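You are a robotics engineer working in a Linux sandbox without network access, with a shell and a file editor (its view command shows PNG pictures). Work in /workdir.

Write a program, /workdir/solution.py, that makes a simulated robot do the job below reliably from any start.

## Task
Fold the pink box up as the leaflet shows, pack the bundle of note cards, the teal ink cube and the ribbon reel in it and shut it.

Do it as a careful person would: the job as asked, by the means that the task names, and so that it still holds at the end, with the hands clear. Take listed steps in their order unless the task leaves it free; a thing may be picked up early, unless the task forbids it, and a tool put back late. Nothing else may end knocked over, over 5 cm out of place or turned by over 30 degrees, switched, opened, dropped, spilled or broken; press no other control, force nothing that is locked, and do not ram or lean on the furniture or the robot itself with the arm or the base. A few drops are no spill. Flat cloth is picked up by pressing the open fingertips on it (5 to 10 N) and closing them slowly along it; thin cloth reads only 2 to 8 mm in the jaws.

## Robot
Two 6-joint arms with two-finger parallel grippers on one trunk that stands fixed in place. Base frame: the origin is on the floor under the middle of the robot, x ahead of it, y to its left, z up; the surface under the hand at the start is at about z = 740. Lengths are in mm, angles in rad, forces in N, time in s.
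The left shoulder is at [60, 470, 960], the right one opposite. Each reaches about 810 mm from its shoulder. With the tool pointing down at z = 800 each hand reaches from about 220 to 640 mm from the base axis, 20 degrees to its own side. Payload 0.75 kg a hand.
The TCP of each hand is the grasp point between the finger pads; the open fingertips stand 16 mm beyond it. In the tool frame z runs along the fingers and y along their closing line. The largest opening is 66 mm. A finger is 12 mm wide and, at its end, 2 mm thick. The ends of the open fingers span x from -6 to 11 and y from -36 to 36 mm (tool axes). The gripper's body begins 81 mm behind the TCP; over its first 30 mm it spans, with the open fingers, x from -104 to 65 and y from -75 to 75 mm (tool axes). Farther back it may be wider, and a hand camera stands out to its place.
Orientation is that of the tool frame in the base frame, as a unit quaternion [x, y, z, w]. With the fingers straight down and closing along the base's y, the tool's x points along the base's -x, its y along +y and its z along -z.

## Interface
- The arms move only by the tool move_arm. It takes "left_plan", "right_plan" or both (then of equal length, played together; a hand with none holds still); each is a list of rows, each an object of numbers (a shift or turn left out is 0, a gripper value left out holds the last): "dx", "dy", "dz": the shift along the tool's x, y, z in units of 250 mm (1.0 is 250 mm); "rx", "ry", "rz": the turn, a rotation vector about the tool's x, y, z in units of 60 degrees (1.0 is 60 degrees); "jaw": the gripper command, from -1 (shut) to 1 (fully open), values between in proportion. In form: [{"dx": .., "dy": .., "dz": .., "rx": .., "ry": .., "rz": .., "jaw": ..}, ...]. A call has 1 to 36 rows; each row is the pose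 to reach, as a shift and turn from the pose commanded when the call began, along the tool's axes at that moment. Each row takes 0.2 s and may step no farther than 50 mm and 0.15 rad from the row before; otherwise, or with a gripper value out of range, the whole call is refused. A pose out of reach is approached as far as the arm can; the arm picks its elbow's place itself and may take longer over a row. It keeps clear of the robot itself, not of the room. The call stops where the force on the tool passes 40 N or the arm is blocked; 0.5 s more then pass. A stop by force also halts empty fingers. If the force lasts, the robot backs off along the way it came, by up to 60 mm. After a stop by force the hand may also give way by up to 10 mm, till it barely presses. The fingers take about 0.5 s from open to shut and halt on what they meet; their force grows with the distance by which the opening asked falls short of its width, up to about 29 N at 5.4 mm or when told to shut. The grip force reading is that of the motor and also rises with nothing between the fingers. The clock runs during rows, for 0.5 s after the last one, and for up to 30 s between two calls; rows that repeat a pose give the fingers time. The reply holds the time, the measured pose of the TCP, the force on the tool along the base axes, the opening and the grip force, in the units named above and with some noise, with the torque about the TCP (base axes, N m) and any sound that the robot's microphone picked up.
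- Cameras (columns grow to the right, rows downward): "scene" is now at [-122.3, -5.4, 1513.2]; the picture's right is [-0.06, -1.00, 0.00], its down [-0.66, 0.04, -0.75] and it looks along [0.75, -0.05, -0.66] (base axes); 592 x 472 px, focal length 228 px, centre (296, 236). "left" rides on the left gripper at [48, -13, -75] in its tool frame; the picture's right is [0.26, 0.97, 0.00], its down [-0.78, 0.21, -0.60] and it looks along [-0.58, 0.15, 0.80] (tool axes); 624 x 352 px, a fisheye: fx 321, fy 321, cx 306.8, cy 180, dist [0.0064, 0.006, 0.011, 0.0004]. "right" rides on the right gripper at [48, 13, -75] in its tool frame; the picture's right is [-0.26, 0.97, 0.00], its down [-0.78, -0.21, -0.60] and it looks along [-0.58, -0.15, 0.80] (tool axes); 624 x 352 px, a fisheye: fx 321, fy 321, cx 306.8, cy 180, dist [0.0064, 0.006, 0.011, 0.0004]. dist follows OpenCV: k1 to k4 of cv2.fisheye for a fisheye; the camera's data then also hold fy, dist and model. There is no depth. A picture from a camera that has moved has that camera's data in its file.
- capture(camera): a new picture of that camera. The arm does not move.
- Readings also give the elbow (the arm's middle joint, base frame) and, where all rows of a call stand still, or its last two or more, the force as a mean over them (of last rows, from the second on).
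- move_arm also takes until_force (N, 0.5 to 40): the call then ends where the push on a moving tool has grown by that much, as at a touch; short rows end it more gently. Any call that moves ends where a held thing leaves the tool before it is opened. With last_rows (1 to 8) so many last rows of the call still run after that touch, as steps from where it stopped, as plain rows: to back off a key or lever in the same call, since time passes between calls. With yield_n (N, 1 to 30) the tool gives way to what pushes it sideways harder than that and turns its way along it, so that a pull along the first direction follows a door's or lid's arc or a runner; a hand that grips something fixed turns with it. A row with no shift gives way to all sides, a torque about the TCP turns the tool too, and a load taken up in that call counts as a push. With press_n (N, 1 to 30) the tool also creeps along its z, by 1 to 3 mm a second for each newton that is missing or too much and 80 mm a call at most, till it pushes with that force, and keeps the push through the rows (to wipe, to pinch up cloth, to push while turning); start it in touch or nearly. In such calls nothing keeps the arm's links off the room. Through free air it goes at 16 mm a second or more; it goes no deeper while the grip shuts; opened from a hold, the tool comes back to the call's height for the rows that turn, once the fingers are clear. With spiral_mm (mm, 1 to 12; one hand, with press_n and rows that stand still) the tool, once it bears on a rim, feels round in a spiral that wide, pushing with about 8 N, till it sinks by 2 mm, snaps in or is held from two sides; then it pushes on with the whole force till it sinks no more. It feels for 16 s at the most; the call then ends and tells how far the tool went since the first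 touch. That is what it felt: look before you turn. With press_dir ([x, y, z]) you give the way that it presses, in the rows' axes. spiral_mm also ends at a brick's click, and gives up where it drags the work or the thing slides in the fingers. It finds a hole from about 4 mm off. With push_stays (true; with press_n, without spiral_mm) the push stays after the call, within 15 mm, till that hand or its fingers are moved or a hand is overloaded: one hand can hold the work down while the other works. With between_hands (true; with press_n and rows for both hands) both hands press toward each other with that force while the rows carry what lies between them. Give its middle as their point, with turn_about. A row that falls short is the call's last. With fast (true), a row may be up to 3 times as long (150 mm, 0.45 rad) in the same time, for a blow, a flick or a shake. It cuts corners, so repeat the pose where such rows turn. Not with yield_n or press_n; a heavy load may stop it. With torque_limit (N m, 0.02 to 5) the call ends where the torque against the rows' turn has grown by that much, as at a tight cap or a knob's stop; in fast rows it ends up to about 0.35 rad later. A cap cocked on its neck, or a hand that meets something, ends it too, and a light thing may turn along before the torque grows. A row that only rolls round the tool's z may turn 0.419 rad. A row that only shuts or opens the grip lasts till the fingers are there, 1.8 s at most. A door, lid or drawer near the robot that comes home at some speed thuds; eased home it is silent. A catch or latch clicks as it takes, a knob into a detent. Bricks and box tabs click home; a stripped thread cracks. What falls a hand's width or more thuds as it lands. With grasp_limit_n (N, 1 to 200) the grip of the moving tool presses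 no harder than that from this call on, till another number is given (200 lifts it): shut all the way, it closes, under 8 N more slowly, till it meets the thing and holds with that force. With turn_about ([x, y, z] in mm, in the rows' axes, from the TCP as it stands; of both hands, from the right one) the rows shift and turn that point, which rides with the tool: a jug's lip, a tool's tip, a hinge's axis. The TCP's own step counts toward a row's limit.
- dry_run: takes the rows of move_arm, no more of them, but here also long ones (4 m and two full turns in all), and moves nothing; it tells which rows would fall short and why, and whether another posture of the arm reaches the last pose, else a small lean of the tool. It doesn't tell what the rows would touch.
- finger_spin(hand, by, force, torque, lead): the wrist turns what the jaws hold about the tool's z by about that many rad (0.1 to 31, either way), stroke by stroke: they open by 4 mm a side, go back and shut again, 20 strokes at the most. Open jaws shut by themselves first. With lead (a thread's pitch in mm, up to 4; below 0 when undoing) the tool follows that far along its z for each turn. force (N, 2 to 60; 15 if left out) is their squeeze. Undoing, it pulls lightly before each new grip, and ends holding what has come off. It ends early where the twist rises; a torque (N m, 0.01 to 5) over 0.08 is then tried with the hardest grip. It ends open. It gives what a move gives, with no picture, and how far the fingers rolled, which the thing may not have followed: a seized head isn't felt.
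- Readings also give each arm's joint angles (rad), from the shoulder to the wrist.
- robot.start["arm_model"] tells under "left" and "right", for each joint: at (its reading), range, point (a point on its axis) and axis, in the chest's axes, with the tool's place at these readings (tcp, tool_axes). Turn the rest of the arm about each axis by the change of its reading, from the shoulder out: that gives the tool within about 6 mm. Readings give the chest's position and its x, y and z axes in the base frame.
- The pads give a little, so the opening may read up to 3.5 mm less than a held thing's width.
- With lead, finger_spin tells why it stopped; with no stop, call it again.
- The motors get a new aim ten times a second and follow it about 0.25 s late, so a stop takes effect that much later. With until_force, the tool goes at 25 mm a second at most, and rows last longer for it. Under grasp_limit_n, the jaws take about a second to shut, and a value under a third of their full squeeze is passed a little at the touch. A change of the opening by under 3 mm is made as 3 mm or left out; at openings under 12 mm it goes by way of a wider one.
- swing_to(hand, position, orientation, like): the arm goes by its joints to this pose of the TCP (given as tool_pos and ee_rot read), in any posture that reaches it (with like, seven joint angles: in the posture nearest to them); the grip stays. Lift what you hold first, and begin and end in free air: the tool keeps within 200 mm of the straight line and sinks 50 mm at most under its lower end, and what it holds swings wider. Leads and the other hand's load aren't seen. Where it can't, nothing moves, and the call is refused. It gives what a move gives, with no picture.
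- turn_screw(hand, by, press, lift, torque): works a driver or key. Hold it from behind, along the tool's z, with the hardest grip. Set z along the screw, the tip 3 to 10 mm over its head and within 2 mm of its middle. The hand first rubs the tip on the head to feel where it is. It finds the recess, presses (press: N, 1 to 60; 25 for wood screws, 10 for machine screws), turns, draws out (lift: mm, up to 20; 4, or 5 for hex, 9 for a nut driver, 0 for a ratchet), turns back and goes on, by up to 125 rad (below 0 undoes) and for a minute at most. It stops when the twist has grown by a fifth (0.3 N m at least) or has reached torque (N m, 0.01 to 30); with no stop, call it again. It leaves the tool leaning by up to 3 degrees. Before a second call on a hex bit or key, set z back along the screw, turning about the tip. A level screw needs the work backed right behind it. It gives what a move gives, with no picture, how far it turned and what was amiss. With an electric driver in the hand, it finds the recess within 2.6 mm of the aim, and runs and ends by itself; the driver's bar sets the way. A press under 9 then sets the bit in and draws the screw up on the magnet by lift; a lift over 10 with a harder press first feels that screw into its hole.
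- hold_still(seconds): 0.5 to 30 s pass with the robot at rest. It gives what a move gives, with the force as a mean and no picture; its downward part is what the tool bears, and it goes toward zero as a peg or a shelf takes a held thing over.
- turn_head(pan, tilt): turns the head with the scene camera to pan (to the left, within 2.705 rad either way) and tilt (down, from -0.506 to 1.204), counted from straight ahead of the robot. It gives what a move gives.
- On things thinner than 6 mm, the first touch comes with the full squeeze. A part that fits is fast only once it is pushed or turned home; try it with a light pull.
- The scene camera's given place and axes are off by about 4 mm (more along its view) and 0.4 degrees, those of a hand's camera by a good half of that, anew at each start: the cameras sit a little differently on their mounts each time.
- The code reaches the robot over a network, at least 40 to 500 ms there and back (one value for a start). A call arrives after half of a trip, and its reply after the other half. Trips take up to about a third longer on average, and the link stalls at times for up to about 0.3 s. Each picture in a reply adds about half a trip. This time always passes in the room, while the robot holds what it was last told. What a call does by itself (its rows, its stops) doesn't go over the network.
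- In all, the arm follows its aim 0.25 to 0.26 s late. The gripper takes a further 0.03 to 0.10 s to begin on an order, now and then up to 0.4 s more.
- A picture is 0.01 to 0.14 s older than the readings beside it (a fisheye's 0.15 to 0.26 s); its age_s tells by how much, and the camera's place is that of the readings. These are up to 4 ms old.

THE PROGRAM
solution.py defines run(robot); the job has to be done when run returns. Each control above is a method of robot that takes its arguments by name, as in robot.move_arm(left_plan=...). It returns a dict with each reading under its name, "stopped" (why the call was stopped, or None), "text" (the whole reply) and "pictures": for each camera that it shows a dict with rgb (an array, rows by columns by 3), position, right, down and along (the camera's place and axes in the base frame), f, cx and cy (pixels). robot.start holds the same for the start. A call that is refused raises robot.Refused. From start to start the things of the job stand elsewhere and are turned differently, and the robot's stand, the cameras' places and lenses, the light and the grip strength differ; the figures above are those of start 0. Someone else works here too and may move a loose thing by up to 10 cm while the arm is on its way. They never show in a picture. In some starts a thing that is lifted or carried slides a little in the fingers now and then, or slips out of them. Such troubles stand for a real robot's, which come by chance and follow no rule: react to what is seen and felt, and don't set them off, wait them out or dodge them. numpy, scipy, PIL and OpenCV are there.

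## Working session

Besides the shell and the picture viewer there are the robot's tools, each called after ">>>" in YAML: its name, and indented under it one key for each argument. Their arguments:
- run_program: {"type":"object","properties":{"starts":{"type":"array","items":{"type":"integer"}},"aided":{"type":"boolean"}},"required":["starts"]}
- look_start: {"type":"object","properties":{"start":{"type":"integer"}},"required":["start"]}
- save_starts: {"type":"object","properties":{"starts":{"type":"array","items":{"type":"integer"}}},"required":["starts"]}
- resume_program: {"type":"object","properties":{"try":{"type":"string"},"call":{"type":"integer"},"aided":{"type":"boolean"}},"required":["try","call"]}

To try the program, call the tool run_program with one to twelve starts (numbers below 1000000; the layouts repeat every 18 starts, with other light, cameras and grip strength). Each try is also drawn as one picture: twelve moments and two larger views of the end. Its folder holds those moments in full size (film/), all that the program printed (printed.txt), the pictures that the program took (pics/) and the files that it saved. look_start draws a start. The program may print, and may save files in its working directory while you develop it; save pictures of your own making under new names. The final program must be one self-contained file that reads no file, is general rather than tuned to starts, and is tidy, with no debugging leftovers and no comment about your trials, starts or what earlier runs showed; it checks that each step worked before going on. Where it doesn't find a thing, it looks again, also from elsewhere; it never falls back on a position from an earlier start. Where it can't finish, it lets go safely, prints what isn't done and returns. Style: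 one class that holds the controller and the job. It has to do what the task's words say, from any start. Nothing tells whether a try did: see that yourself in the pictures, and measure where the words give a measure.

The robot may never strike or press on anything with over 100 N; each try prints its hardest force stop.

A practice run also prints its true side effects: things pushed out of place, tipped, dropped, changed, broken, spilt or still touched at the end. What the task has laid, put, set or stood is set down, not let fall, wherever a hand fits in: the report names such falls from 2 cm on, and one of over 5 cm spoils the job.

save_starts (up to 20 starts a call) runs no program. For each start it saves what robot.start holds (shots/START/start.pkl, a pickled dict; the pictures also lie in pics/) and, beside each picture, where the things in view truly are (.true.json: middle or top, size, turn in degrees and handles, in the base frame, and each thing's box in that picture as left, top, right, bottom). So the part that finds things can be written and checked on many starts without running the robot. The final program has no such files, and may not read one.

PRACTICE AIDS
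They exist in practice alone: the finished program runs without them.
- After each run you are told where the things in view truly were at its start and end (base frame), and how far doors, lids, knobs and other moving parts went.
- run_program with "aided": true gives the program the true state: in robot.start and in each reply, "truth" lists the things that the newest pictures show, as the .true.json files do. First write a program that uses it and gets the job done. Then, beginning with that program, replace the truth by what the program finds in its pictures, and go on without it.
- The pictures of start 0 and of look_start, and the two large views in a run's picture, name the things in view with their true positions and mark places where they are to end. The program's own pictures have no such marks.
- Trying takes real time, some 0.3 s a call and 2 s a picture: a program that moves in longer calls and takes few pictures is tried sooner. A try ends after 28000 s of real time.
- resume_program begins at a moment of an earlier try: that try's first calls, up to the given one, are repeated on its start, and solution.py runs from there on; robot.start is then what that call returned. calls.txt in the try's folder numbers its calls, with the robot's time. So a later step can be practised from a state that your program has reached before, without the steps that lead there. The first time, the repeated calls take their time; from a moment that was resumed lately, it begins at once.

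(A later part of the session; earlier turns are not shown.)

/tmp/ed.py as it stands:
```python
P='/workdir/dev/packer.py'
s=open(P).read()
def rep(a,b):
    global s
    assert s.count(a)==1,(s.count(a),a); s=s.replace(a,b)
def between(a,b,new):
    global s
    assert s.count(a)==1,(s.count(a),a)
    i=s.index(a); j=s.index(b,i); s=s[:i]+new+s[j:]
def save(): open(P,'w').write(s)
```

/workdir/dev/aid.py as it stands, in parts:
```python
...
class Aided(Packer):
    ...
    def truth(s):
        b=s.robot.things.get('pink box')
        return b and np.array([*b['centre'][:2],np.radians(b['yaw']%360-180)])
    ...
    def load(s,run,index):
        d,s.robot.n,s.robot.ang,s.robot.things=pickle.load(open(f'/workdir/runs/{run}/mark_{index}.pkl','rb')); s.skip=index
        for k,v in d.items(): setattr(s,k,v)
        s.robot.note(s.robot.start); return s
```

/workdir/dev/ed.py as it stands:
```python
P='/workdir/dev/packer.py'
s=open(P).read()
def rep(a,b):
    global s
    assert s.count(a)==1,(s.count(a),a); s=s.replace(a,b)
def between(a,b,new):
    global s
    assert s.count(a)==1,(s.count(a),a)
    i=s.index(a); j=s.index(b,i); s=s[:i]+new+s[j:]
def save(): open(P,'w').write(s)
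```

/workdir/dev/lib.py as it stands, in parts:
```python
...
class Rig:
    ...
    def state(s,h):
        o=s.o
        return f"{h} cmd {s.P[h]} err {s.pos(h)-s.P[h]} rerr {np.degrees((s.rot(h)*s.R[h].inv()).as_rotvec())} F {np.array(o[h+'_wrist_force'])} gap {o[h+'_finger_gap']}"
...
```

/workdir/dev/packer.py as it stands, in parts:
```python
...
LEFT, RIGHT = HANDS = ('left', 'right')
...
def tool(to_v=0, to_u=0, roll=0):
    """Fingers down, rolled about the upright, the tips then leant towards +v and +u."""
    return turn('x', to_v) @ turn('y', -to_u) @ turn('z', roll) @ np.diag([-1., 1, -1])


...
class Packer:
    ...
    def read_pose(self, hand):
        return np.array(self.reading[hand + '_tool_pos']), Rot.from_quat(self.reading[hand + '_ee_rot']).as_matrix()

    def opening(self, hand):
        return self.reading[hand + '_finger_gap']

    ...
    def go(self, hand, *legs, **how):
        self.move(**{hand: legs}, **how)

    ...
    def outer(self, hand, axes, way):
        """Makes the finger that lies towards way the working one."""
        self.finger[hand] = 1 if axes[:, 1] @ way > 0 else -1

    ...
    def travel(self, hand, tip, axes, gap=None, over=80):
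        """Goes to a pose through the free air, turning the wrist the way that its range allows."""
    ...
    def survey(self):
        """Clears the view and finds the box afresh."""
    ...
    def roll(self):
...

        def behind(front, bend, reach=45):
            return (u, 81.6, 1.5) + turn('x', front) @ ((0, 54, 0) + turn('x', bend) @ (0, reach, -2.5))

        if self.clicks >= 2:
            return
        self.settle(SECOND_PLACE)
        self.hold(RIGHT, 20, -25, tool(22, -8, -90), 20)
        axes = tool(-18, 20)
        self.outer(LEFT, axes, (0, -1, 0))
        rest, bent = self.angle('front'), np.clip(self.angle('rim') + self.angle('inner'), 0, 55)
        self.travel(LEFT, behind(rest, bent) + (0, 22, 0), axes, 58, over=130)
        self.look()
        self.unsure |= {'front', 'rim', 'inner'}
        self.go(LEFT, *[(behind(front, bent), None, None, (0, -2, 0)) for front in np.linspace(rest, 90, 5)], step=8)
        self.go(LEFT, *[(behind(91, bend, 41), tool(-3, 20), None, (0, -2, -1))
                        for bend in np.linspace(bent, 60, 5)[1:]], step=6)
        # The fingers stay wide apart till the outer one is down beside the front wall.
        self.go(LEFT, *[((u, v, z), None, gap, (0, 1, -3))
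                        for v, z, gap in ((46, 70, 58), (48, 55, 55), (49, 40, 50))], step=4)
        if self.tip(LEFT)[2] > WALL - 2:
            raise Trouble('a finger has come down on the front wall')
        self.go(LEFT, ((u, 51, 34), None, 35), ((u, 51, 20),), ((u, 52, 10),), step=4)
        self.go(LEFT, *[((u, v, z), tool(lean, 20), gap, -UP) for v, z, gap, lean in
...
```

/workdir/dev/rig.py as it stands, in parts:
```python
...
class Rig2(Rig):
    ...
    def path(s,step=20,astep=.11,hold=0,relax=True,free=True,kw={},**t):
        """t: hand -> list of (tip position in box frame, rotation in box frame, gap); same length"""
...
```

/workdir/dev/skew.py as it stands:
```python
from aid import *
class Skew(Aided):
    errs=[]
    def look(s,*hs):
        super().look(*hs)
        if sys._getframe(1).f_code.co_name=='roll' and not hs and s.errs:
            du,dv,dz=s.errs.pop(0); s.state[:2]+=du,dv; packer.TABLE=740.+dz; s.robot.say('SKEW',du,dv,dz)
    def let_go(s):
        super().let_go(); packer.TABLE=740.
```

>>> resume_program:
  try: "103_start301"
  call: 356
  aided: true

```text
start 301: the program ran to its end; ended at 1178 s after 120 calls; force stops 3, the hardest at 40 N; side effects: none; picture: runs/108_start301/film.png
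truly, at the start (base frame, mm): pink box middle [381.0, -105.0, 741.0], turned 169.0 degrees; bundle of note cards middle [337.0, 164.0, 757.0], turned 107.0 degrees; pink box inside top [381.0, -107.0, 743.0], turned 169.0 degrees; teal ink cube middle [425.0, 191.0, 757.0], turned 107.0 degrees; ribbon reel middle [498.0, 214.0, 757.0], turned 107.0 degrees; pink box right side middle [265.0, -83.0, 741.0], turned to 0.0 degrees (shut 90.0, open 0.0); pink box right front ear middle [286.0, 23.0, 741.0], turned to -0.0 degrees (shut 90.0, open 0.0); pink box right back ear middle [245.0, -188.0, 741.0], turned to 0.0 degrees (shut 90.0, open 0.0); pink box front wall middle [402.0, 1.0, 741.0], turned to -0.0 degrees (shut 90.0, open 0.0); pink box wall top middle [408.0, 30.0, 741.0], turned to -0.0 degrees (shut 90.0, open 0.0); pink box back wall middle [360.0, -212.0, 741.0], turned to -0.0 degrees (shut 90.0, open 0.0); order board middle [412.0, 187.0, 744.0], turned 107.0 degrees; pink box inner wall middle [414.0, 59.0, 741.0], turned to -0.0 degrees (shut 90.0, open 0.0); pink box left side middle [497.0, -128.0, 741.0], turned to 0.0 degrees (shut 90.0, open 0.0); pink box right lid wing middle [234.0, -295.0, 741.0], turned to 0.0 degrees (shut 90.0, open 0.0); pink box left front ear middle [518.0, -23.0, 741.0], turned to -0.0 degrees (shut 90.0, open 0.0)
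truly, at the end (base frame, mm): pink box middle [361.0, -79.0, 741.0], turned -179.0 degrees; bundle of note cards middle [337.0, 164.0, 757.0], turned 107.0 degrees; pink box inside top [361.0, -81.0, 743.0], turned -179.0 degrees; teal ink cube middle [425.0, 191.0, 757.0], turned 107.0 degrees; ribbon reel middle [498.0, 214.0, 757.0], turned 107.0 degrees; pink box inner wall middle [360.0, 28.0, 809.0], turned to 9.0 degrees (shut 90.0, open 0.0); pink box right front ear middle [297.0, 1.0, 769.0], turned to 85.8 degrees (shut 90.0, open 0.0); pink box wall top middle [360.0, 39.0, 782.0], turned to 60.9 degrees (shut 90.0, open 0.0); pink box left back ear middle [426.0, -159.0, 771.0], turned to 85.8 degrees (shut 90.0, open 0.0); pink box front wall middle [360.0, 22.0, 760.0], turned to 44.5 degrees (shut 90.0, open 0.0); pink box left side middle [454.0, -78.0, 768.0], turned to 84.9 degrees (shut 90.0, open 0.0); pink box right back ear middle [298.0, -160.0, 769.0], turned to 85.5 degrees (shut 90.0, open 0.0); pink box right side middle [268.0, -80.0, 768.0], turned to 87.7 degrees (shut 90.0, open 0.0); pink box back wall middle [362.0, -187.0, 742.0], turned to 0.1 degrees (shut 90.0, open 0.0); pink box left front ear middle [425.0, 2.0, 771.0], turned to 85.3 degrees (shut 90.0, open 0.0); pink box lid middle [362.0, -290.0, 742.0], turned to -0.2 degrees (shut 90.0, open 0.0)
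truly, parts that move: pink box right side turns from 90 (shut) to 0 (open) degrees: 0 at the start, 0 to 90.1 on the way, 87.7 at the end; pink box right front ear turns from 90 (shut) to 0 (open) degrees: -0 at the start, -0 to 99.2 on the way, 85.8 at the end; pink box right back ear turns from 90 (shut) to 0 (open) degrees: 0 at the start, 0 to 85.9 on the way, 85.5 at the end; pink box front wall turns from 90 (shut) to 0 (open) degrees: -0 at the start, -0 to 90.8 on the way, 44.5 at the end; pink box wall top turns from 90 (shut) to 0 (open) degrees: -0 at the start, -0 to 106.1 on the way, 60.9 at the end; pink box back wall turns from 90 (shut) to 0 (open) degrees: -0 at the start, -0.1 to 0.3 on the way, 0.1 at the end; pink box inner wall turns from 90 (shut) to 0 (open) degrees: -0 at the start, -0 to 22.6 on the way, 9 at the end; pink box left side turns from 90 (shut) to 0 (open) degrees: 0 at the start, 0 to 90.1 on the way, 84.9 at the end
roll in the inner wall: a finger has come down on the front wall
roll in the inner wall: a finger has come down on the front wall
roll in the inner wall: a finger has come down on the front wall
roll in the inner wall: stopped in row 3 (left hand): the force on the tool passed its limit at 40 N (the readings are from after the stop); the commanded pose is now the measured one
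roll in the inner wall: stopped in row 2 (left hand): the force on the tool passed its limit at 40 N (the readings are from after the stop); the commanded pose is now the measured one
Not done: roll in the inner wall, lift the back wall, fold in a wing, fold in the flap, pack the bundle of note cards, pack the teal ink cube, pack the ribbon reel, shut the lid
```

```bash
cd /workdir; cat runs/108_start301/log.txt | cut -c1-170
```

```text
1 survey>park>travel:474 | l -49 481 212 e 1 -1 2 F -3 -0 -3 g51.1 | 360 -79 0 iw=2 rfe=86 wt=43 lbe=86 fw=50 rs=88 rbe=86 ls=85 lfe=85
2 survey>park>travel:474 | r 12 -397 221 e 2 1 1 F 2 -1 4 g15.1 | 360 -79 0 
3  SURVEY  s317/331 err [-1.  -6.5 -0.7] fw=54/50 wt=4/43 iw=40/2
3 === STEP 9 roll in the inner wall []
4 roll>hold>travel:474 | r 22 -26 77 e 2 -1 -3 F -4 -4 -3 g0.0 | 360 -79 0 
5 roll>hold:809 LOOK  s281/290 err [-0.9 -6.3 -0.7] wt=11/43 iw=40/2
6 roll>hold>land>feel:488 | r 25 -22 16 e 5 3 3 F 5 3 0 g0.0 | 360 -79 0 
7 roll>hold>land>feel:491 | r 25 -21 5 e 5 4 2 F 0 -0 10 g0.0 | 360 -79 0 
7 LAND 0.4
8 roll>hold:810 | r 23 -25 5 e 3 0 -0 F 13 12 5 g0.0 | 359 -82 0 
9 roll>travel:474 | l -35 125 96 e -0 -3 7 F -2 3 -3 g58.0 | 358 -83 0 
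10 >roll:952 LOOK  s245/261 err [-0.7 -5.1 -0.7] wt=16/43 iw=41/2
11 >roll:954 | l -32 44 97 e 3 -4 11 F -5 15 3 g58.0 | 358 -84 0 rfe=89 wt=53 fw=82 lfe=88
12 >roll:955 | l -32 41 87 e 3 -5 10 F -6 18 2 g58.0 | 357 -84 0 iw=6 wt=66 fw=77
13 >roll:958 | l -33 42 59 e 2 -7 19 F -7 13 16 g50.0 | 357 -84 0 iw=18 rfe=98 wt=92 fw=66 rs=90 ls=90 lfe=98
13 TROUBLE a finger has come down on the front wall
14 >let_go:1226 grip | l -33 35 58 e 2 -7 17 F -5 8 14 g65.9 | 357 -84 0 iw=4 rfe=86 wt=87 fw=59 rs=88 ls=85 lfe=85
15 let_go>rise:460 | l -31 32 122 e 1 -3 12 F -1 -0 -1 g65.2 | 357 -85 0 wt=49 fw=52
16 >let_go:1226 grip | r 23 -23 7 e 1 -1 1 F 1 0 1 g14.8 | 364 -83 0 
17 let_go>rise:460 | r 23 -22 108 e 1 1 -2 F -3 -2 -4 g15.1 | 364 -83 0 
18 survey>park>travel:474 | l -64 485 213 e -1 -2 3 F 2 -1 -0 g65.2 | 364 -83 0 
19 survey>park>travel:474 | r 9 -392 221 e 2 0 1 F 7 -2 4 g15.1 | 364 -83 0 
20  SURVEY  s330/338 err [-0.7 -5.4 -1.4] wt=25/49 iw=20/4
21 roll>settle>slide>take_wall>travel:474 | r -92 -8 78 e 1 2 -2 F 2 5 -3 g36.0 | 364 -83 0 
23 roll>settle>slide>take_wall:799 LOOK  s245/250 r55/62 err [ 0.3 -5.8 -1.4] wt=31/49 iw=20/4
24 roll>settle>slide>take_wall>shove:435 | r -89 -7 30 e 4 3 4 F 2 2 -1 g36.0 | 364 -83 0 
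25 roll>settle>slide>take_wall:801 grip | r -90 -7 29 e 3 3 3 F 1 0 1 g2.2 | 367 -83 -1 
26 roll>settle>slide:792 | r -104 -3 29 e 3 3 3 F 8 14 0 g2.2 | 353 -75 1 rs=86
27 roll>settle>slide:793 grip | r -105 -5 28 e 2 1 2 F 5 9 -1 g24.1 | 353 -75 1 
28 roll>settle>slide>rise:460 | r -107 -8 79 e -1 -3 -1 F -3 -8 -2 g24.1 | 353 -75 1 
29 roll>settle>survey>park>travel>rise:460 | r -94 -14 109 e -1 -2 -1 F -3 -6 -2 g24.1 | 353 -75 1 
30 roll>settle>survey>park>travel:474 | r 10 -395 218 e -0 3 -2 F 6 -1 2 g24.1 | 353 -75 1 
31 roll>settle:750 SURVEY  s339/348 err [-0.2 -6.2 -0.8] wt=38/49 iw=25/4
32 roll>hold>travel:474 | r 19 -24 81 e -1 1 1 F 0 0 -3 g0.0 | 353 -75 1 
33 roll>hold:809 LOOK  s299/304 err [-0.1 -6.1 -0.8] wt=40/49 iw=24/4
34 roll>hold>land>feel:488 | r 20 -23 14 e 0 2 1 F -4 -4 -2 g0.0 | 353 -75 1 
35 roll>hold>land>feel:491 | r 20 -23 5 e 0 2 2 F -7 -6 12 g0.0 | 353 -75 1 
35 LAND 0.3
36 roll>hold:810 | r 20 -25 5 e -0 -0 0 F 3 6 6 g0.0 | 353 -77 1 
37 roll>travel:474 | l -36 131 90 e -1 -2 4 F 1 0 -1 g58.3 | 353 -78 1 
38 >roll:952 LOOK  s274/283 err [-0.7 -5.1 -0.8] wt=40/49 iw=23/4
39 >roll:954 | l -34 42 89 e 1 -4 6 F -6 15 2 g58.0 | 352 -78 1 iw=7 rfe=88 wt=60 fw=80 lfe=88
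40 >roll:955 | l -33 41 82 e 2 -5 4 F -6 18 1 g58.3 | 352 -78 1 iw=9 wt=71 fw=74
41 >roll:958 | l -34 43 59 e 1 -6 19 F -10 18 20 g50.8 | 352 -79 1 iw=19 rfe=97 wt=91 fw=66 rs=90 ls=90 lfe=96
41 TROUBLE a finger has come down on the front wall
42 >let_go:1226 grip | l -33 38 54 e 2 -3 13 F -6 8 17 g65.9 | 352 -79 1 iw=5 rfe=86 wt=101 fw=54 rs=88 ls=87 lfe=87
43 let_go>rise:460 | l -32 33 115 e 1 -5 5 F 4 -12 1 g65.9 | 352 -79 1 wt=54 fw=52 ls=85 lfe=85
44 >let_go:1226 grip | r 17 -25 6 e -3 -2 1 F 0 3 10 g14.0 | 357 -78 1 
45 let_go>rise:460 | r 17 -25 110 e -1 0 -0 F -5 -4 -3 g15.1 | 360 -75 1 
46 survey>park>travel:474 | l -53 481 209 e -3 -2 -1 F -0 -1 -0 g65.9 | 360 -75 1 
47 survey>park>travel:474 | r 7 -393 219 e 1 4 -1 F -4 1 -2 g15.1 | 360 -75 1 
48  SURVEY  s326/333 err [-0.7 -5.4 -1.4] wt=45/54 iw=-1/5
49 roll>hold>travel:474 | r 19 -25 83 e -1 -0 3 F -9 -6 -2 g0.0 | 360 -75 1 
50 roll>hold:809 LOOK  s292/296 err [-0.7 -5.5 -1.4] wt=48/54 iw=-1/5
51 roll>hold>land>feel:488 | r 20 -25 12 e -0 0 -1 F -7 -6 -2 g0.0 | 360 -75 1 
52 roll>hold>land>feel:491 | r 20 -22 5 e 0 3 2 F -5 -5 12 g0.0 | 360 -74 1 
52 LAND 0.3
53 roll>hold:810 | r 19 -25 5 e -1 -0 -0 F 5 8 6 g0.0 | 360 -77 1 
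54 roll>travel:474 | l -34 132 92 e 1 -3 5 F 6 -8 -1 g58.0 | 360 -78 1 
55 >roll:952 LOOK  s283/289 err [-1.1 -4.6 -1.4] wt=50/54 iw=-1/5
56 >roll:954 | l -34 48 91 e 1 -2 3 F -6 15 2 g58.0 | 359 -78 1 iw=8 rfe=88 wt=63 fw=74 lfe=87
57 >roll:955 | l -34 44 80 e 1 -2 2 F -6 17 2 g58.0 | 359 -79 1 iw=10 wt=76 fw=70
58 >roll:958 | l -34 43 59 e 1 -6 19 F -11 17 19 g50.8 | 359 -79 1 iw=23 rfe=96 wt=88 fw=65 rs=90 ls=90 lfe=96
58 TROUBLE a finger has come down on the front wall
59 >let_go:1226 grip | l -34 36 54 e 1 -5 14 F -4 1 18 g65.9 | 359 -79 1 iw=8 rfe=88 wt=102 fw=53 rs=88 ls=88 lfe=90
60 let_go>rise:460 | l -34 37 114 e -0 0 4 F 3 -4 -1 g65.9 | 359 -79 1 rfe=86 wt=56 ls=85 lfe=85
61 >let_go:1226 grip | r 17 -26 6 e -3 -3 1 F -3 -0 10 g14.0 | 364 -78 0 fw=51
62 let_go>rise:460 | r 17 -24 113 e 0 1 3 F 3 3 0 g15.1 | 367 -76 0 
63 survey>park>travel:474 | l -64 480 207 e -2 -3 -3 F -7 1 -4 g65.9 | 367 -76 0 
64 survey>park>travel:474 | r 2 -395 219 e -1 3 -1 F -6 1 -4 g15.1 | 367 -76 0 
65  SURVEY  s330/340 err [-0.6 -6.2 -0.9] wt=52/56 iw=-1/8
66 roll>settle>slide>take_wall>travel:474 | r -90 -10 80 e 3 0 -0 F -3 -5 -4 g36.0 | 367 -76 0 
68 roll>settle>slide>take_wall:799 LOOK  s255/260 r67/71 err [ 0.2 -6.2 -1. ] iw=-0/8
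69 roll>settle>slide>take_wall>shove:435 | r -90 -8 29 e 3 2 3 F -2 -3 -2 g36.0 | 367 -76 0 
70 roll>settle>slide>take_wall:801 grip | r -91 -8 29 e 2 2 3 F -1 -3 0 g2.2 | 369 -76 0 rs=87
71 roll>settle>slide:792 | r -106 -8 28 e 4 4 2 F 6 11 0 g2.2 | 355 -75 1 
72 roll>settle>slide:793 grip | r -107 -8 28 e 3 3 2 F 4 7 -1 g24.5 | 355 -75 1 
73 roll>settle>slide>rise:460 | r -106 -8 81 e 1 1 1 F 2 5 0 g24.5 | 355 -75 1 
74 roll>settle>survey>park>travel>rise:460 | r -91 -6 110 e -2 -1 -0 F 0 1 0 g24.5 | 355 -75 1 
75 roll>settle>survey>park>travel:474 | r 8 -394 215 e -2 4 -5 F 0 0 -0 g24.5 | 355 -75 1 
76 roll>settle:750 SURVEY  s339/344 err [-0.6 -6.1 -1.4] 
77 roll>hold>travel:474 | r 19 -25 80 e -1 0 -0 F -5 -4 -3 g0.0 | 355 -75 1 
78 roll>hold:809 LOOK  s298/301 err [-0.6 -6.1 -1.4] 
79 roll>hold>land>feel:488 | r 19 -25 15 e -1 0 2 F -5 -3 -2 g0.0 | 355 -75 1 
80 roll>hold>land>feel:491 | r 20 -22 5 e 0 3 2 F -6 -8 13 g0.0 | 355 -75 1 
80 LAND 0.2
81 roll>hold:810 | r 19 -25 5 e -1 -0 -0 F 6 8 5 g0.0 | 354 -78 1 
82 roll>travel:474 | l -36 129 87 e -1 -3 0 F 2 -2 -3 g57.6 | 353 -79 1 
83 >roll:952 LOOK  s264/266 err [ 0.2 -4.7 -1.4] 
84 >roll:954 | l -34 45 87 e 1 -1 4 F -5 15 3 g57.6 | 353 -79 1 wt=58 fw=55 rs=85
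85 >roll:955 | l -33 45 81 e 2 -1 3 F -7 16 1 g57.6 | 353 -79 1 wt=56 fw=52
86 >roll:958 | l -34 47 51 e 1 -2 11 F -11 20 17 g51.8 | 353 -80 0 iw=12 rfe=93 wt=105 fw=43 rs=89 ls=89 lfe=94
87 !! stopped in row 3 (left hand): the force on the tool passed its limit at 40 N (the readings are from after the stop); the commanded pose is now the measured one
87 >roll:962 | l -31 48 51 e -0 -7 0 F 0 -2 1 g48.6 | 356 -84 1 rfe=90 wt=101 fw=41 ls=86 lfe=89
87 TROUBLE stopped in row 3 (left hand): the force on the tool passed its limit at 40 N (the readings are from after the stop); the commanded pose is now the measured one
88 >let_go:1226 grip | l -31 41 52 e 0 1 0 F 2 -7 1 g63.4 | 356 -84 1 rfe=86 wt=90 fw=35 lfe=85
89 let_go>rise:460 | l -32 43 109 e -0 1 -1 F 0 -0 -1 g63.4 | 356 -84 1 iw=9 wt=60 fw=42
90 >let_go:1226 grip | r 21 -27 7 e -1 1 1 F 3 2 2 g14.8 | 362 -82 0 
91 let_go>rise:460 | r 21 -26 112 e -1 1 2 F 2 1 0 g15.1 | 362 -82 0 
92 survey>park>travel:474 | l -58 487 205 e -2 3 -5 F -2 1 -1 g63.4 | 362 -82 0 
93 survey>park>travel:474 | r 7 -392 219 e -2 5 -1 F -2 1 -1 g15.1 | 362 -82 0 
94  SURVEY  s345/350 err [-1.  -5.9 -0.6] 
95 roll>settle>slide>take_wall>travel:474 | r -92 -8 77 e 1 2 -3 F 1 1 -4 g36.0 | 362 -82 0 
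97 roll>settle>slide>take_wall:799 LOOK  s257/258 r67/72 err [ 0.1 -6.4 -0.7] 
98 roll>settle>slide>take_wall>shove:435 | r -93 -9 27 e 0 1 1 F 0 2 -2 g36.0 | 362 -82 0 
99 roll>settle>slide>take_wall:801 grip | r -93 -9 27 e -0 1 1 F 0 5 0 g2.2 | 362 -82 0 rs=87
100 roll>settle>slide:792 | r -102 -4 27 e 3 1 1 F 1 -1 0 g2.2 | 354 -77 1 
101 roll>settle>slide:793 grip | r -102 -5 27 e 3 0 1 F -1 -3 -1 g24.1 | 354 -77 1 
102 roll>settle>slide>rise:460 | r -102 -5 80 e -1 0 -0 F -3 -3 -3 g24.1 | 354 -77 1 
103 roll>settle>survey>park>travel>rise:460 | r -91 -12 109 e -1 -3 -1 F -2 -3 -2 g24.1 | 354 -77 1 
104 roll>settle>survey>park>travel:474 | r 8 -395 220 e -2 3 0 F 3 -1 3 g24.1 | 354 -77 1 
105 roll>settle:750 SURVEY  s344/350 err [-1.1 -5.5 -1.1] 
106 roll>hold>travel:474 | r 21 -23 82 e 1 2 2 F 1 0 -2 g0.0 | 354 -77 1 
107 roll>hold:809 LOOK  s302/305 err [-1.1 -5.4 -1.1] 
108 roll>hold>land>feel:488 | r 21 -22 14 e 1 3 1 F 0 1 -2 g0.0 | 354 -77 1 
109 roll>hold>land>feel:491 | r 19 -24 6 e -1 1 2 F -2 -3 12 g0.0 | 354 -76 1 
109 LAND 0.4
110 roll>hold:810 | r 19 -25 5 e -1 0 -0 F 8 9 7 g0.0 | 354 -77 1 
111 roll>travel:474 | l -35 143 80 e -0 0 -1 F 3 -3 -1 g58.3 | 353 -77 1 
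112 >roll:952 LOOK  s299/303 err [-0.4 -6.  -1.1] 
113 >roll:954 | l -34 46 84 e 1 -1 1 F -6 15 2 g58.3 | 353 -78 1 wt=62 fw=55
114 >roll:955 | l -35 45 76 e 0 -1 -1 F -5 16 0 g58.3 | 353 -78 1 wt=60 fw=52
115 >roll:958 | l -37 45 53 e -2 -4 13 F -12 20 23 g52.9 | 353 -79 1 rfe=92 wt=106 fw=48 rs=90 ls=90 lfe=92
116 !! stopped in row 2 (left hand): the force on the tool passed its limit at 40 N (the readings are from after the stop); the commanded pose is now the measured one
116 >roll:962 | l -36 51 51 e -0 -6 0 F -5 10 1 g46.1 | 354 -81 1 iw=11 rfe=88 wt=103 fw=45 ls=88 lfe=90
116 TROUBLE stopped in row 2 (left hand): the force on the tool passed its limit at 40 N (the readings are from after the stop); the commanded pose is now the measured on
117 >let_go:1226 grip | l -36 42 52 e 0 -1 0 F 1 -7 3 g61.6 | 354 -81 1 rfe=86 wt=95 fw=39 rs=88 ls=85 lfe=85
118 let_go>rise:460 | l -35 41 112 e 1 -1 2 F -2 6 -1 g61.2 | 354 -81 1 iw=9 wt=61 fw=44
119 >let_go:1226 grip | r 19 -27 6 e -1 1 1 F 1 -1 3 g14.4 | 361 -79 1 
120 let_go>rise:460 | r 18 -26 110 e -1 1 -0 F 2 3 -1 g15.1 | 361 -79 1 
120 --- END 9 False t=1178 sum=0 iw=9 rfe=86 wt=61 lbe=86 fw=44 rs=88 rbe=86 ls=85 lfe=85
```

```bash
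cd /workdir/dev; cat > /tmp/e.py <<'EOF'
from ed import *
rep('''        def behind(front, bend, reach=45):''','''        def behind(front, bend, reach):''')
rep('''        self.travel(LEFT, behind(rest, bent) + (0, 22, 0), axes, 58, over=130)
''','''        reach = np.interp(bent, (10, 35), (45, 26))
        self.travel(LEFT, behind(rest, bent, reach) + (0, 22, 0), axes, 58, over=130)
''')
rep('''        self.go(LEFT, *[(behind(front, bent), None, None, (0, -2, 0)) for front in np.linspace(rest, 90, 5)], step=8)
''','''        self.go(LEFT, *[(behind(front, bent, reach), None, None, (0, -2, 0))
                        for front in np.linspace(rest, 90, 5)], step=8)
''')
save()
EOF
PYTHONPATH=. python3 /tmp/e.py
```

```text
(no output)
```

>>> resume_program:
  try: "103_start301"
  call: 356
  aided: true

```text
start 301: the program ran to its end; ended at 936 s after 34 calls; force stops 0; side effects: none; picture: runs/109_start301/film.png
truly, at the start (base frame, mm): pink box middle [381.0, -105.0, 741.0], turned 169.0 degrees; bundle of note cards middle [337.0, 164.0, 757.0], turned 107.0 degrees; pink box inside top [381.0, -107.0, 743.0], turned 169.0 degrees; teal ink cube middle [425.0, 191.0, 757.0], turned 107.0 degrees; ribbon reel middle [498.0, 214.0, 757.0], turned 107.0 degrees; pink box right side middle [265.0, -83.0, 741.0], turned to 0.0 degrees (shut 90.0, open 0.0); pink box right front ear middle [286.0, 23.0, 741.0], turned to -0.0 degrees (shut 90.0, open 0.0); pink box right back ear middle [245.0, -188.0, 741.0], turned to 0.0 degrees (shut 90.0, open 0.0); pink box front wall middle [402.0, 1.0, 741.0], turned to -0.0 degrees (shut 90.0, open 0.0); pink box wall top middle [408.0, 30.0, 741.0], turned to -0.0 degrees (shut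 90.0, open 0.0); pink box back wall middle [360.0, -212.0, 741.0], turned to -0.0 degrees (shut 90.0, open 0.0); order board middle [412.0, 187.0, 744.0], turned 107.0 degrees; pink box inner wall middle [414.0, 59.0, 741.0], turned to -0.0 degrees (shut 90.0, open 0.0); pink box left side middle [497.0, -128.0, 741.0], turned to 0.0 degrees (shut 90.0, open 0.0); pink box right lid wing middle [234.0, -295.0, 741.0], turned to 0.0 degrees (shut 90.0, open 0.0); pink box left front ear middle [518.0, -23.0, 741.0], turned to -0.0 degrees (shut 90.0, open 0.0)
truly, at the end (base frame, mm): pink box middle [358.0, -81.0, 741.0], turned 179.0 degrees; bundle of note cards middle [337.0, 164.0, 757.0], turned 107.0 degrees; pink box inside top [358.0, -83.0, 743.0], turned 179.0 degrees; teal ink cube middle [425.0, 191.0, 757.0], turned 107.0 degrees; ribbon reel middle [498.0, 214.0, 757.0], turned 107.0 degrees; pink box wall top middle [359.0, -3.0, 795.0], turned to 79.4 degrees (shut 90.0, open 0.0); pink box inner wall middle [359.0, -7.0, 770.0], turned to 99.7 degrees (shut 90.0, open 0.0); pink box right front ear middle [297.0, -2.0, 769.0], turned to 89.6 degrees (shut 90.0, open 0.0); pink box front wall middle [359.0, 0.0, 768.0], turned to 89.6 degrees (shut 90.0, open 0.0); pink box left back ear middle [420.0, -162.0, 769.0], turned to 86.0 degrees (shut 90.0, open 0.0); pink box left side middle [450.0, -83.0, 768.0], turned to 88.8 degrees (shut 90.0, open 0.0); pink box right back ear middle [294.0, -161.0, 769.0], turned to 85.8 degrees (shut 90.0, open 0.0); pink box back wall middle [357.0, -190.0, 741.0], turned to 0.0 degrees (shut 90.0, open 0.0); pink box right side middle [266.0, -80.0, 768.0], turned to 88.8 degrees (shut 90.0, open 0.0);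 pink box left front ear middle [422.0, -4.0, 769.0], turned to 89.6 degrees (shut 90.0, open 0.0); pink box lid middle [356.0, -293.0, 741.0], turned to -0.0 degrees (shut 90.0, open 0.0)
truly, parts that move: pink box right side turns from 90 (shut) to 0 (open) degrees: 0 at the start, 0 to 90.4 on the way, 88.8 at the end; pink box right front ear turns from 90 (shut) to 0 (open) degrees: -0 at the start, -0 to 90.1 on the way, 89.6 at the end; pink box right back ear turns from 90 (shut) to 0 (open) degrees: 0 at the start, 0 to 85.9 on the way, 85.8 at the end; pink box front wall turns from 90 (shut) to 0 (open) degrees: -0 at the start, -0 to 90.5 on the way, 89.6 at the end; pink box wall top turns from 90 (shut) to 0 (open) degrees: -0 at the start, -0 to 97.4 on the way, 79.4 at the end; pink box back wall turns from 90 (shut) to 0 (open) degrees: -0 at the start, -0 to 1.8 on the way, 0 at the end; pink box inner wall turns from 90 (shut) to 0 (open) degrees: -0 at the start, -0 to 108.8 on the way, 99.7 at the end; pink box left side turns from 90 (shut) to 0 (open) degrees: 0 at the start, 0 to 91.1 on the way, 88.8 at the end
Not done: lift the back wall, fold in a wing, fold in the flap, pack the bundle of note cards, pack the teal ink cube, pack the ribbon reel, shut the lid
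```

```bash
cd /workdir; cat runs/109_start301/log.txt | cut -c1-170 | head -45
```

```text
1 survey>park>travel:474 | l -50 480 211 e 0 -2 1 F -3 -1 -3 g51.1 | 360 -79 0 iw=2 rfe=86 wt=43 lbe=86 fw=50 rs=88 rbe=86 ls=85 lfe=85
2 survey>park>travel:474 | r 11 -397 221 e 1 1 1 F -1 -1 2 g15.1 | 360 -79 0 
3  SURVEY  s323/335 err [-1.1 -6.5 -0.7] wt=5/43 iw=40/2
3 === STEP 9 roll in the inner wall []
4 roll>hold>travel:474 | r 22 -25 78 e 2 0 -2 F 1 1 -2 g0.0 | 360 -79 0 
5 roll>hold:809 LOOK  s283/292 err [-1.  -6.4 -0.7] wt=11/43 iw=40/2
6 roll>hold>land>feel:488 | r 25 -22 16 e 5 3 3 F 6 3 0 g0.0 | 360 -79 0 
7 roll>hold>land>feel:491 | r 24 -22 6 e 4 3 3 F 0 -0 10 g0.0 | 360 -79 0 
7 LAND 0.6
8 roll>hold:810 | r 23 -25 5 e 3 -0 -1 F 7 7 6 g0.0 | 359 -83 0 
9 roll>travel:474 | l -36 127 78 e -1 -5 8 F -0 -1 -4 g58.0 | 358 -83 0 
10 >roll:953 LOOK  s258/275 err [-0.3 -5.3 -0.6] wt=17/43 iw=41/2
11 >roll:955 | l -32 59 83 e 3 -3 10 F -6 15 1 g58.0 | 358 -84 0 rfe=89 wt=50 fw=84 lfe=89
12 >roll:957 | l -32 42 86 e 3 -4 8 F -6 17 1 g58.0 | 358 -84 0 iw=4 wt=55 fw=88 lfe=91
13 >roll:960 | l -33 44 54 e 2 -5 14 F -9 20 10 g49.3 | 358 -84 0 iw=20 wt=89 fw=77 rs=90 ls=90 lfe=89
14 >roll:964 | l -32 48 18 e 3 -4 8 F 2 -6 6 g35.6 | 358 -84 0 iw=51 wt=97 fw=89
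15 >roll:965 | l -32 59 20 e 3 -11 7 F -5 12 -0 g22.0 | 358 -83 0 t2 iw=68 wt=93 bw=2
16 >roll:969 grip | l -32 70 21 e 3 -7 7 F -4 11 -0 g22.0 | 358 -83 0 t2 
17 >roll:970 | l -33 72 21 e 2 -6 6 F 9 -21 -9 g19.1 | 357 -83 0 t2 iw=82 wt=84
18 >roll:971 grip | l -33 72 22 e 2 -6 7 F 7 -17 -10 g19.1 | 357 -83 0 t2 
19 >roll:973 | l -32 76 18 e 3 -4 5 F -6 15 2 g19.4 | 357 -80 -1 iw=84 wt=82 bw=0
20 >roll:973 | l -32 76 18 e 3 -4 9 F -4 10 13 g19.4 | 357 -81 -1 
21 >roll:973 | l -32 76 17 e 3 -4 11 F -4 17 18 g19.8 | 357 -81 -1 
22 >roll:974 | l -32 76 17 e 3 -4 11 F 0 0 -0 g19.4 | 357 -81 -1 
23 >roll:969 grip | l -32 76 18 e 3 -3 12 F -2 1 0 g15.5 | 357 -81 -1 iw=99 wt=72 fw=90
24 >roll:970 | l -33 79 18 e 2 0 3 F 7 -19 -9 g8.6 | 357 -82 -1 iw=109 rs=88 ls=88
25 >roll:971 grip | l -33 78 18 e 2 -0 3 F 2 -4 -9 g9.0 | 357 -82 -1 
26 >roll:973 | l -32 78 17 e 3 -1 4 F -6 18 4 g10.1 | 357 -82 -1 iw=103 wt=78
27 >roll:973 | l -32 78 17 e 3 -1 8 F -7 16 15 g10.1 | 357 -82 -1 
28 !! heard: click, click
28 >roll:973 | l -33 78 10 e 2 -1 4 F -5 17 13 g10.4 | 357 -82 -1 iw=101 wt=80
29 >roll:974 | l -33 78 10 e 2 -1 4 F -0 0 -5 g10.1 | 357 -82 -1 
30 >roll:977 grip | l -31 78 10 e 4 -2 4 F 6 -15 -4 g24.1 | 357 -83 -1 
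31 roll>rise:460 | l -29 72 90 e 2 -5 10 F 3 -9 1 g24.1 | 357 -83 -1 
32 roll>rise:460 | r 23 -24 79 e 1 2 -1 F 2 1 -0 g0.0 | 358 -81 -1 
34 >roll:985 LOOK  s226/233 l37/39 err [ 0.6 -6.6 -0.9] 
34 --- END 9 True t=936 sum=0 iw=100 rfe=90 wt=79 lbe=86 fw=90 rs=89 rbe=86 ls=89 lfe=90
```

```bash
cd /workdir; sed -n 424,436p runs/103_start165/calls.txt | tr '\n' ';'; cat > solution.py <<'EOF'
import sys; sys.path.insert(0,'/workdir/dev')
from skew import *
RUN='104_start165'
def run(robot):
    s=Skew(robot,skip=9,stop=10)
    print([l for l in robot.start['text'].split('\n') if 'stop' in l], s.robot.ang)
    d=pickle.load(open(f'/workdir/runs/{RUN}/mark_9.pkl','rb'))[0]
    s.state,s.cover,s.lead=d['state'],d['cover'],d['lead']; s.state[:3]=s.truth()+(-3.3,1.2,.005)
    for h in HANDS: s.command[h]=s.read_pose(h); s.gap[h]=s.opening(h)
    s.finger[LEFT]=-1; s.outer(LEFT,tool(-18,20),(0,-1,0)); print(s.tip(LEFT),s.opening(LEFT))
    s.let_go()
    s.unsure={'front','rim','inner'}; s.survey(); s.run()
EOF
```

```text
424 952.9 s move_arm;425 953.0 s capture;426 953.1 s capture;427 958.0 s move_arm;428 960.8 s move_arm;429 964.0 s move_arm;430 965.8 s move_arm;431 967.8 s move_arm;432 969.6 s move_arm;433 970.8 s move_arm;434 973.2 s move_arm;435 979.0 s move_arm;436 984.5 s move_arm;
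```

>>> resume_program:
  try: "103_start165"
  call: 430
  aided: true

```text
start 165: the program ran to its end; ended at 1034 s after 31 calls; force stops 2, the hardest at 40 N; side effects: none; picture: runs/110_start165/film.png
truly, at the start (base frame, mm): pink box middle [428.0, -132.0, 741.0], turned -168.0 degrees; bundle of note cards middle [440.0, 149.0, 757.0], turned 70.0 degrees; pink box inside top [429.0, -134.0, 743.0], turned -168.0 degrees; teal ink cube middle [527.0, 118.0, 757.0], turned 70.0 degrees; ribbon reel middle [598.0, 92.0, 757.0], turned 70.0 degrees; pink box right side middle [313.0, -157.0, 741.0], turned to 0.0 degrees (shut 90.0, open 0.0); pink box back wall middle [451.0, -238.0, 741.0], turned to -0.0 degrees (shut 90.0, open 0.0); pink box right back ear middle [336.0, -262.0, 741.0], turned to 0.0 degrees (shut 90.0, open 0.0); pink box front wall middle [405.0, -26.0, 741.0], turned to -0.0 degrees (shut 90.0, open 0.0); pink box right front ear middle [290.0, -52.0, 741.0], turned to -0.0 degrees (shut 90.0, open 0.0); pink box wall top middle [399.0, 3.0, 741.0], turned to -0.0 degrees (shut 90.0, open 0.0); pink box left side middle [544.0, -107.0, 741.0], turned to 0.0 degrees (shut 90.0, open 0.0); pink box inner wall middle [393.0, 32.0, 741.0], turned to -0.0 degrees (shut 90.0, open 0.0); pink box left back ear middle [566.0, -212.0, 741.0], turned to 0.0 degrees (shut 90.0, open 0.0); pink box left front ear middle [521.0, -2.0, 741.0], turned to -0.0 degrees (shut 90.0, open 0.0); pink box lid middle [473.0, -339.0, 741.0], turned to 0.0 degrees (shut 90.0, open 0.0)
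truly, at the end (base frame, mm): pink box middle [360.0, -90.0, 741.0], turned 179.0 degrees; bundle of note cards middle [440.0, 149.0, 757.0], turned 70.0 degrees; pink box inside top [360.0, -92.0, 743.0], turned 179.0 degrees; teal ink cube middle [527.0, 118.0, 757.0], turned 70.0 degrees; ribbon reel middle [598.0, 92.0, 757.0], turned 70.0 degrees; pink box wall top middle [361.0, -11.0, 795.0], turned to 79.3 degrees (shut 90.0, open 0.0); pink box right front ear middle [299.0, -10.0, 768.0], turned to 89.6 degrees (shut 90.0, open 0.0); pink box inner wall middle [361.0, -15.0, 770.0], turned to 99.8 degrees (shut 90.0, open 0.0); pink box front wall middle [361.0, -8.0, 768.0], turned to 89.6 degrees (shut 90.0, open 0.0); pink box left back ear middle [422.0, -171.0, 769.0], turned to 86.7 degrees (shut 90.0, open 0.0); pink box left side middle [452.0, -91.0, 768.0], turned to 88.8 degrees (shut 90.0, open 0.0); pink box right back ear middle [297.0, -169.0, 768.0], turned to 85.2 degrees (shut 90.0, open 0.0); pink box right side middle [269.0, -88.0, 768.0], turned to 90.0 degrees (shut 90.0, open 0.0); pink box back wall middle [358.0, -198.0, 742.0], turned to 0.0 degrees (shut 90.0, open 0.0); pink box left front ear middle [424.0, -12.0, 769.0], turned to 89.6 degrees (shut 90.0, open 0.0); pink box lid middle [357.0, -301.0, 742.0], turned to -0.0 degrees (shut 90.0, open 0.0)
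truly, parts that move: pink box right side turns from 90 (shut) to 0 (open) degrees: 0 at the start, 0 to 151.6 on the way, 90 at the end; pink box back wall turns from 90 (shut) to 0 (open) degrees: -0 at the start, -0.3 to 0.3 on the way, 0 at the end; pink box right back ear turns from 90 (shut) to 0 (open) degrees: 0 at the start, -47.6 to 145.1 on the way, 85.2 at the end; pink box front wall turns from 90 (shut) to 0 (open) degrees: -0 at the start, -1 to 90.8 on the way, 89.6 at the end; pink box right front ear turns from 90 (shut) to 0 (open) degrees: -0 at the start, -42.7 to 147 on the way, 89.6 at the end; pink box wall top turns from 90 (shut) to 0 (open) degrees: -0 at the start, -1.1 to 97.1 on the way, 79.3 at the end; pink box left side turns from 90 (shut) to 0 (open) degrees: 0 at the start, 0 to 142.7 on the way, 88.8 at the end; pink box inner wall turns from 90 (shut) to 0 (open) degrees: -0 at the start, -1.5 to 108.9 on the way, 99.8 at the end
['stops so far: 2, the hardest at 40 N', 'stopped in row 6 (left hand): the force on the tool passed its limit at 40 N (the readings are from after the stop); the commanded pose is now the measured one'] {'wt': 81.2, 'iw': 8.4, 'rfe': 97.2, 'fw': 90.7, 'lbe': 86.7, 'ls': 88.0, 'bw': 0.1, 'rs': 88.1, 'rbe': 85.3, 'lfe': 96.4, 'l': -0.1}
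[-32.2  43.3  58.6] 37.0
Not done: lift the back wall, fold in a wing, fold in the flap, pack the bundle of note cards, pack the teal ink cube, pack the ribbon reel, shut the lid
```

```bash
cd /workdir; cat runs/110_start165/log.txt | cut -c1-170 | head -45
```

```text
1 >let_go:1228 grip | l -32 36 60 e 0 -0 1 F 3 -8 2 g51.5 | 356 -89 0 wt=81 iw=8 rfe=94 fw=90 lbe=87 ls=88 rs=88 rbe=85 lfe=96
2 let_go>rise:460 | l -33 34 117 e -0 -2 7 F 2 -8 0 g51.5 | 356 -89 0 wt=45 iw=1 rfe=87 fw=51 ls=85 lfe=85
3 >let_go:1228 grip | r 18 -25 7 e -1 2 1 F 3 2 2 g14.6 | 361 -88 -1 
4 let_go>rise:460 | r 16 -24 112 e -2 1 2 F -2 -2 -1 g15.1 | 361 -88 -1 
5 survey>park>travel:474 | l -50 487 208 e -0 -1 -2 F 5 -2 1 g51.5 | 361 -88 -1 
6 survey>park>travel:474 | r 4 -392 218 e -1 0 -2 F -6 -0 -5 g15.1 | 361 -88 -1 
7  SURVEY  s309/330 err [-2.2  0.1  0.2] fw=55/50 wt=4/44 iw=40/1
7 === STEP 9 roll in the inner wall []
8 roll>hold>travel:474 | r 20 -23 81 e 0 2 1 F -0 1 -3 g0.0 | 361 -88 -1 
9 roll>hold:809 LOOK  s278/296 err [-2.2  0.3  0.1] wt=11/44 iw=40/1
10 roll>hold>land>feel:488 | r 20 -23 14 e 0 2 1 F 1 2 -3 g0.0 | 361 -88 -1 
11 roll>hold>land>feel:491 | r 21 -24 5 e 1 1 2 F -7 -5 12 g0.0 | 362 -87 -1 
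11 LAND 0.4
12 roll>hold:810 | r 20 -26 5 e 0 -1 -0 F 9 9 6 g0.0 | 361 -89 -1 
13 roll>travel:474 | l -36 129 74 e -1 -3 3 F 4 -6 0 g57.7 | 361 -89 -1 
14 >roll:953 LOOK  s255/273 err [-2.7  0.1  0.2] wt=16/44 iw=41/1
15 >roll:955 | l -36 62 77 e -1 -1 3 F -7 14 2 g57.4 | 360 -90 -1 wt=52 rfe=89 fw=87 lfe=90
16 >roll:957 | l -36 44 81 e -1 -2 4 F -6 16 3 g57.4 | 360 -90 -1 wt=58 iw=3 fw=89 lfe=93
17 >roll:960 | l -36 45 49 e -1 -4 9 F -8 12 11 g51.8 | 360 -90 -1 wt=86 iw=26 fw=82 ls=90 rs=90 lfe=89
18 >roll:964 | l -36 49 16 e -1 -3 6 F -0 -3 8 g35.8 | 360 -90 -1 wt=97 iw=53 fw=89
19 >roll:965 | l -36 65 16 e -1 -5 3 F -5 13 3 g16.2 | 360 -90 -1 wt=75 iw=96
20 >roll:969 grip | l -36 74 16 e -1 -3 2 F -4 7 5 g14.8 | 360 -90 -1 wt=73 iw=99 ls=88
21 >roll:970 | l -37 77 16 e -2 -2 1 F 9 -20 -10 g8.7 | 360 -90 -1 wt=71 iw=109 fw=90
22 >roll:971 grip | l -37 77 17 e -2 -2 2 F 8 -20 -10 g9.0 | 360 -90 -1 
23 >roll:973 | l -36 77 16 e -1 -2 3 F -5 12 5 g9.5 | 360 -90 -1 wt=75 iw=105
24 >roll:973 | l -36 77 15 e -1 -2 6 F -4 11 13 g9.5 | 360 -90 -1 wt=79 iw=101
25 !! heard: click, click
25 >roll:973 | l -37 77 8 e -2 -2 2 F -2 6 12 g9.8 | 360 -90 -1 
26 >roll:974 | l -37 77 8 e -2 -2 2 F -4 9 -4 g9.5 | 360 -90 -1 
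27 >roll:977 grip | l -37 78 8 e -2 -2 2 F -1 4 -1 g23.5 | 360 -90 -1 iw=100
28 roll>rise:460 | l -37 77 86 e -0 -1 6 F -0 -0 -1 g23.5 | 360 -90 -1 
29 roll>rise:460 | r 18 -27 79 e -1 0 -1 F -0 0 -3 g0.0 | 360 -90 -1 
31 >roll:985 LOOK  s195/196 l36/37 err [-1.6  1.7 -0.1] 
31 --- END 9 True t=1034 sum=0 wt=79 iw=100 rfe=90 fw=90 lbe=87 ls=89 rs=90 rbe=85 lfe=90
```

```bash
cd /workdir; cp dev/packer.py dev/old/packer_111.py; grep -v '#D$' dev/packer.py > solution.py; python3 -c "import solution"; awk 'length>120' solution.py; sed -n '/def roll/,/self.finger\[LEFT\] = 0/p' solution.py
```

```text
    def roll(self):
        """Pushes the front wall up, rolls the inner wall over the ears and clicks its tabs into the floor."""
        u = -35

        def behind(front, bend, reach):
            return (u, 81.6, 1.5) + turn('x', front) @ ((0, 54, 0) + turn('x', bend) @ (0, reach, -2.5))

        if self.clicks >= 2:
            return
        self.settle(SECOND_PLACE)
        self.hold(RIGHT, 20, -25, tool(22, -8, -90), 20)
        axes = tool(-18, 20)
        self.outer(LEFT, axes, (0, -1, 0))
        rest, bent = self.angle('front'), np.clip(self.angle('rim') + self.angle('inner'), 0, 55)
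        reach = np.interp(bent, (10, 35), (45, 26))
        self.travel(LEFT, behind(rest, bent, reach) + (0, 22, 0), axes, 58, over=130)
        self.look()
        self.unsure |= {'front', 'rim', 'inner'}
        self.go(LEFT, *[(behind(front, bent, reach), None, None, (0, -2, 0))
                        for front in np.linspace(rest, 90, 5)], step=8)
        self.go(LEFT, *[(behind(91, bend, 41), tool(-3, 20), None, (0, -2, -1))
                        for bend in np.linspace(bent, 60, 5)[1:]], step=6)
        # The fingers stay wide apart till the outer one is down beside the front wall.
        self.go(LEFT, *[((u, v, z), None, gap, (0, 1, -3))
                        for v, z, gap in ((46, 70, 58), (48, 55, 55), (49, 40, 50))], step=4)
        if self.tip(LEFT)[2] > WALL - 2:
            raise Trouble('a finger has come down on the front wall')
        self.go(LEFT, ((u, 51, 34), None, 35), ((u, 51, 20),), ((u, 52, 10),), step=4)
        self.go(LEFT, *[((u, v, z), tool(lean, 20), gap, -UP) for v, z, gap, lean in
                        ((56, 10, 30, -2), (61, 11, 24, 0), (66, 12, 18, 2), (70, 13, 14, 3))], step=4)
        self.finger[LEFT] = 0
```

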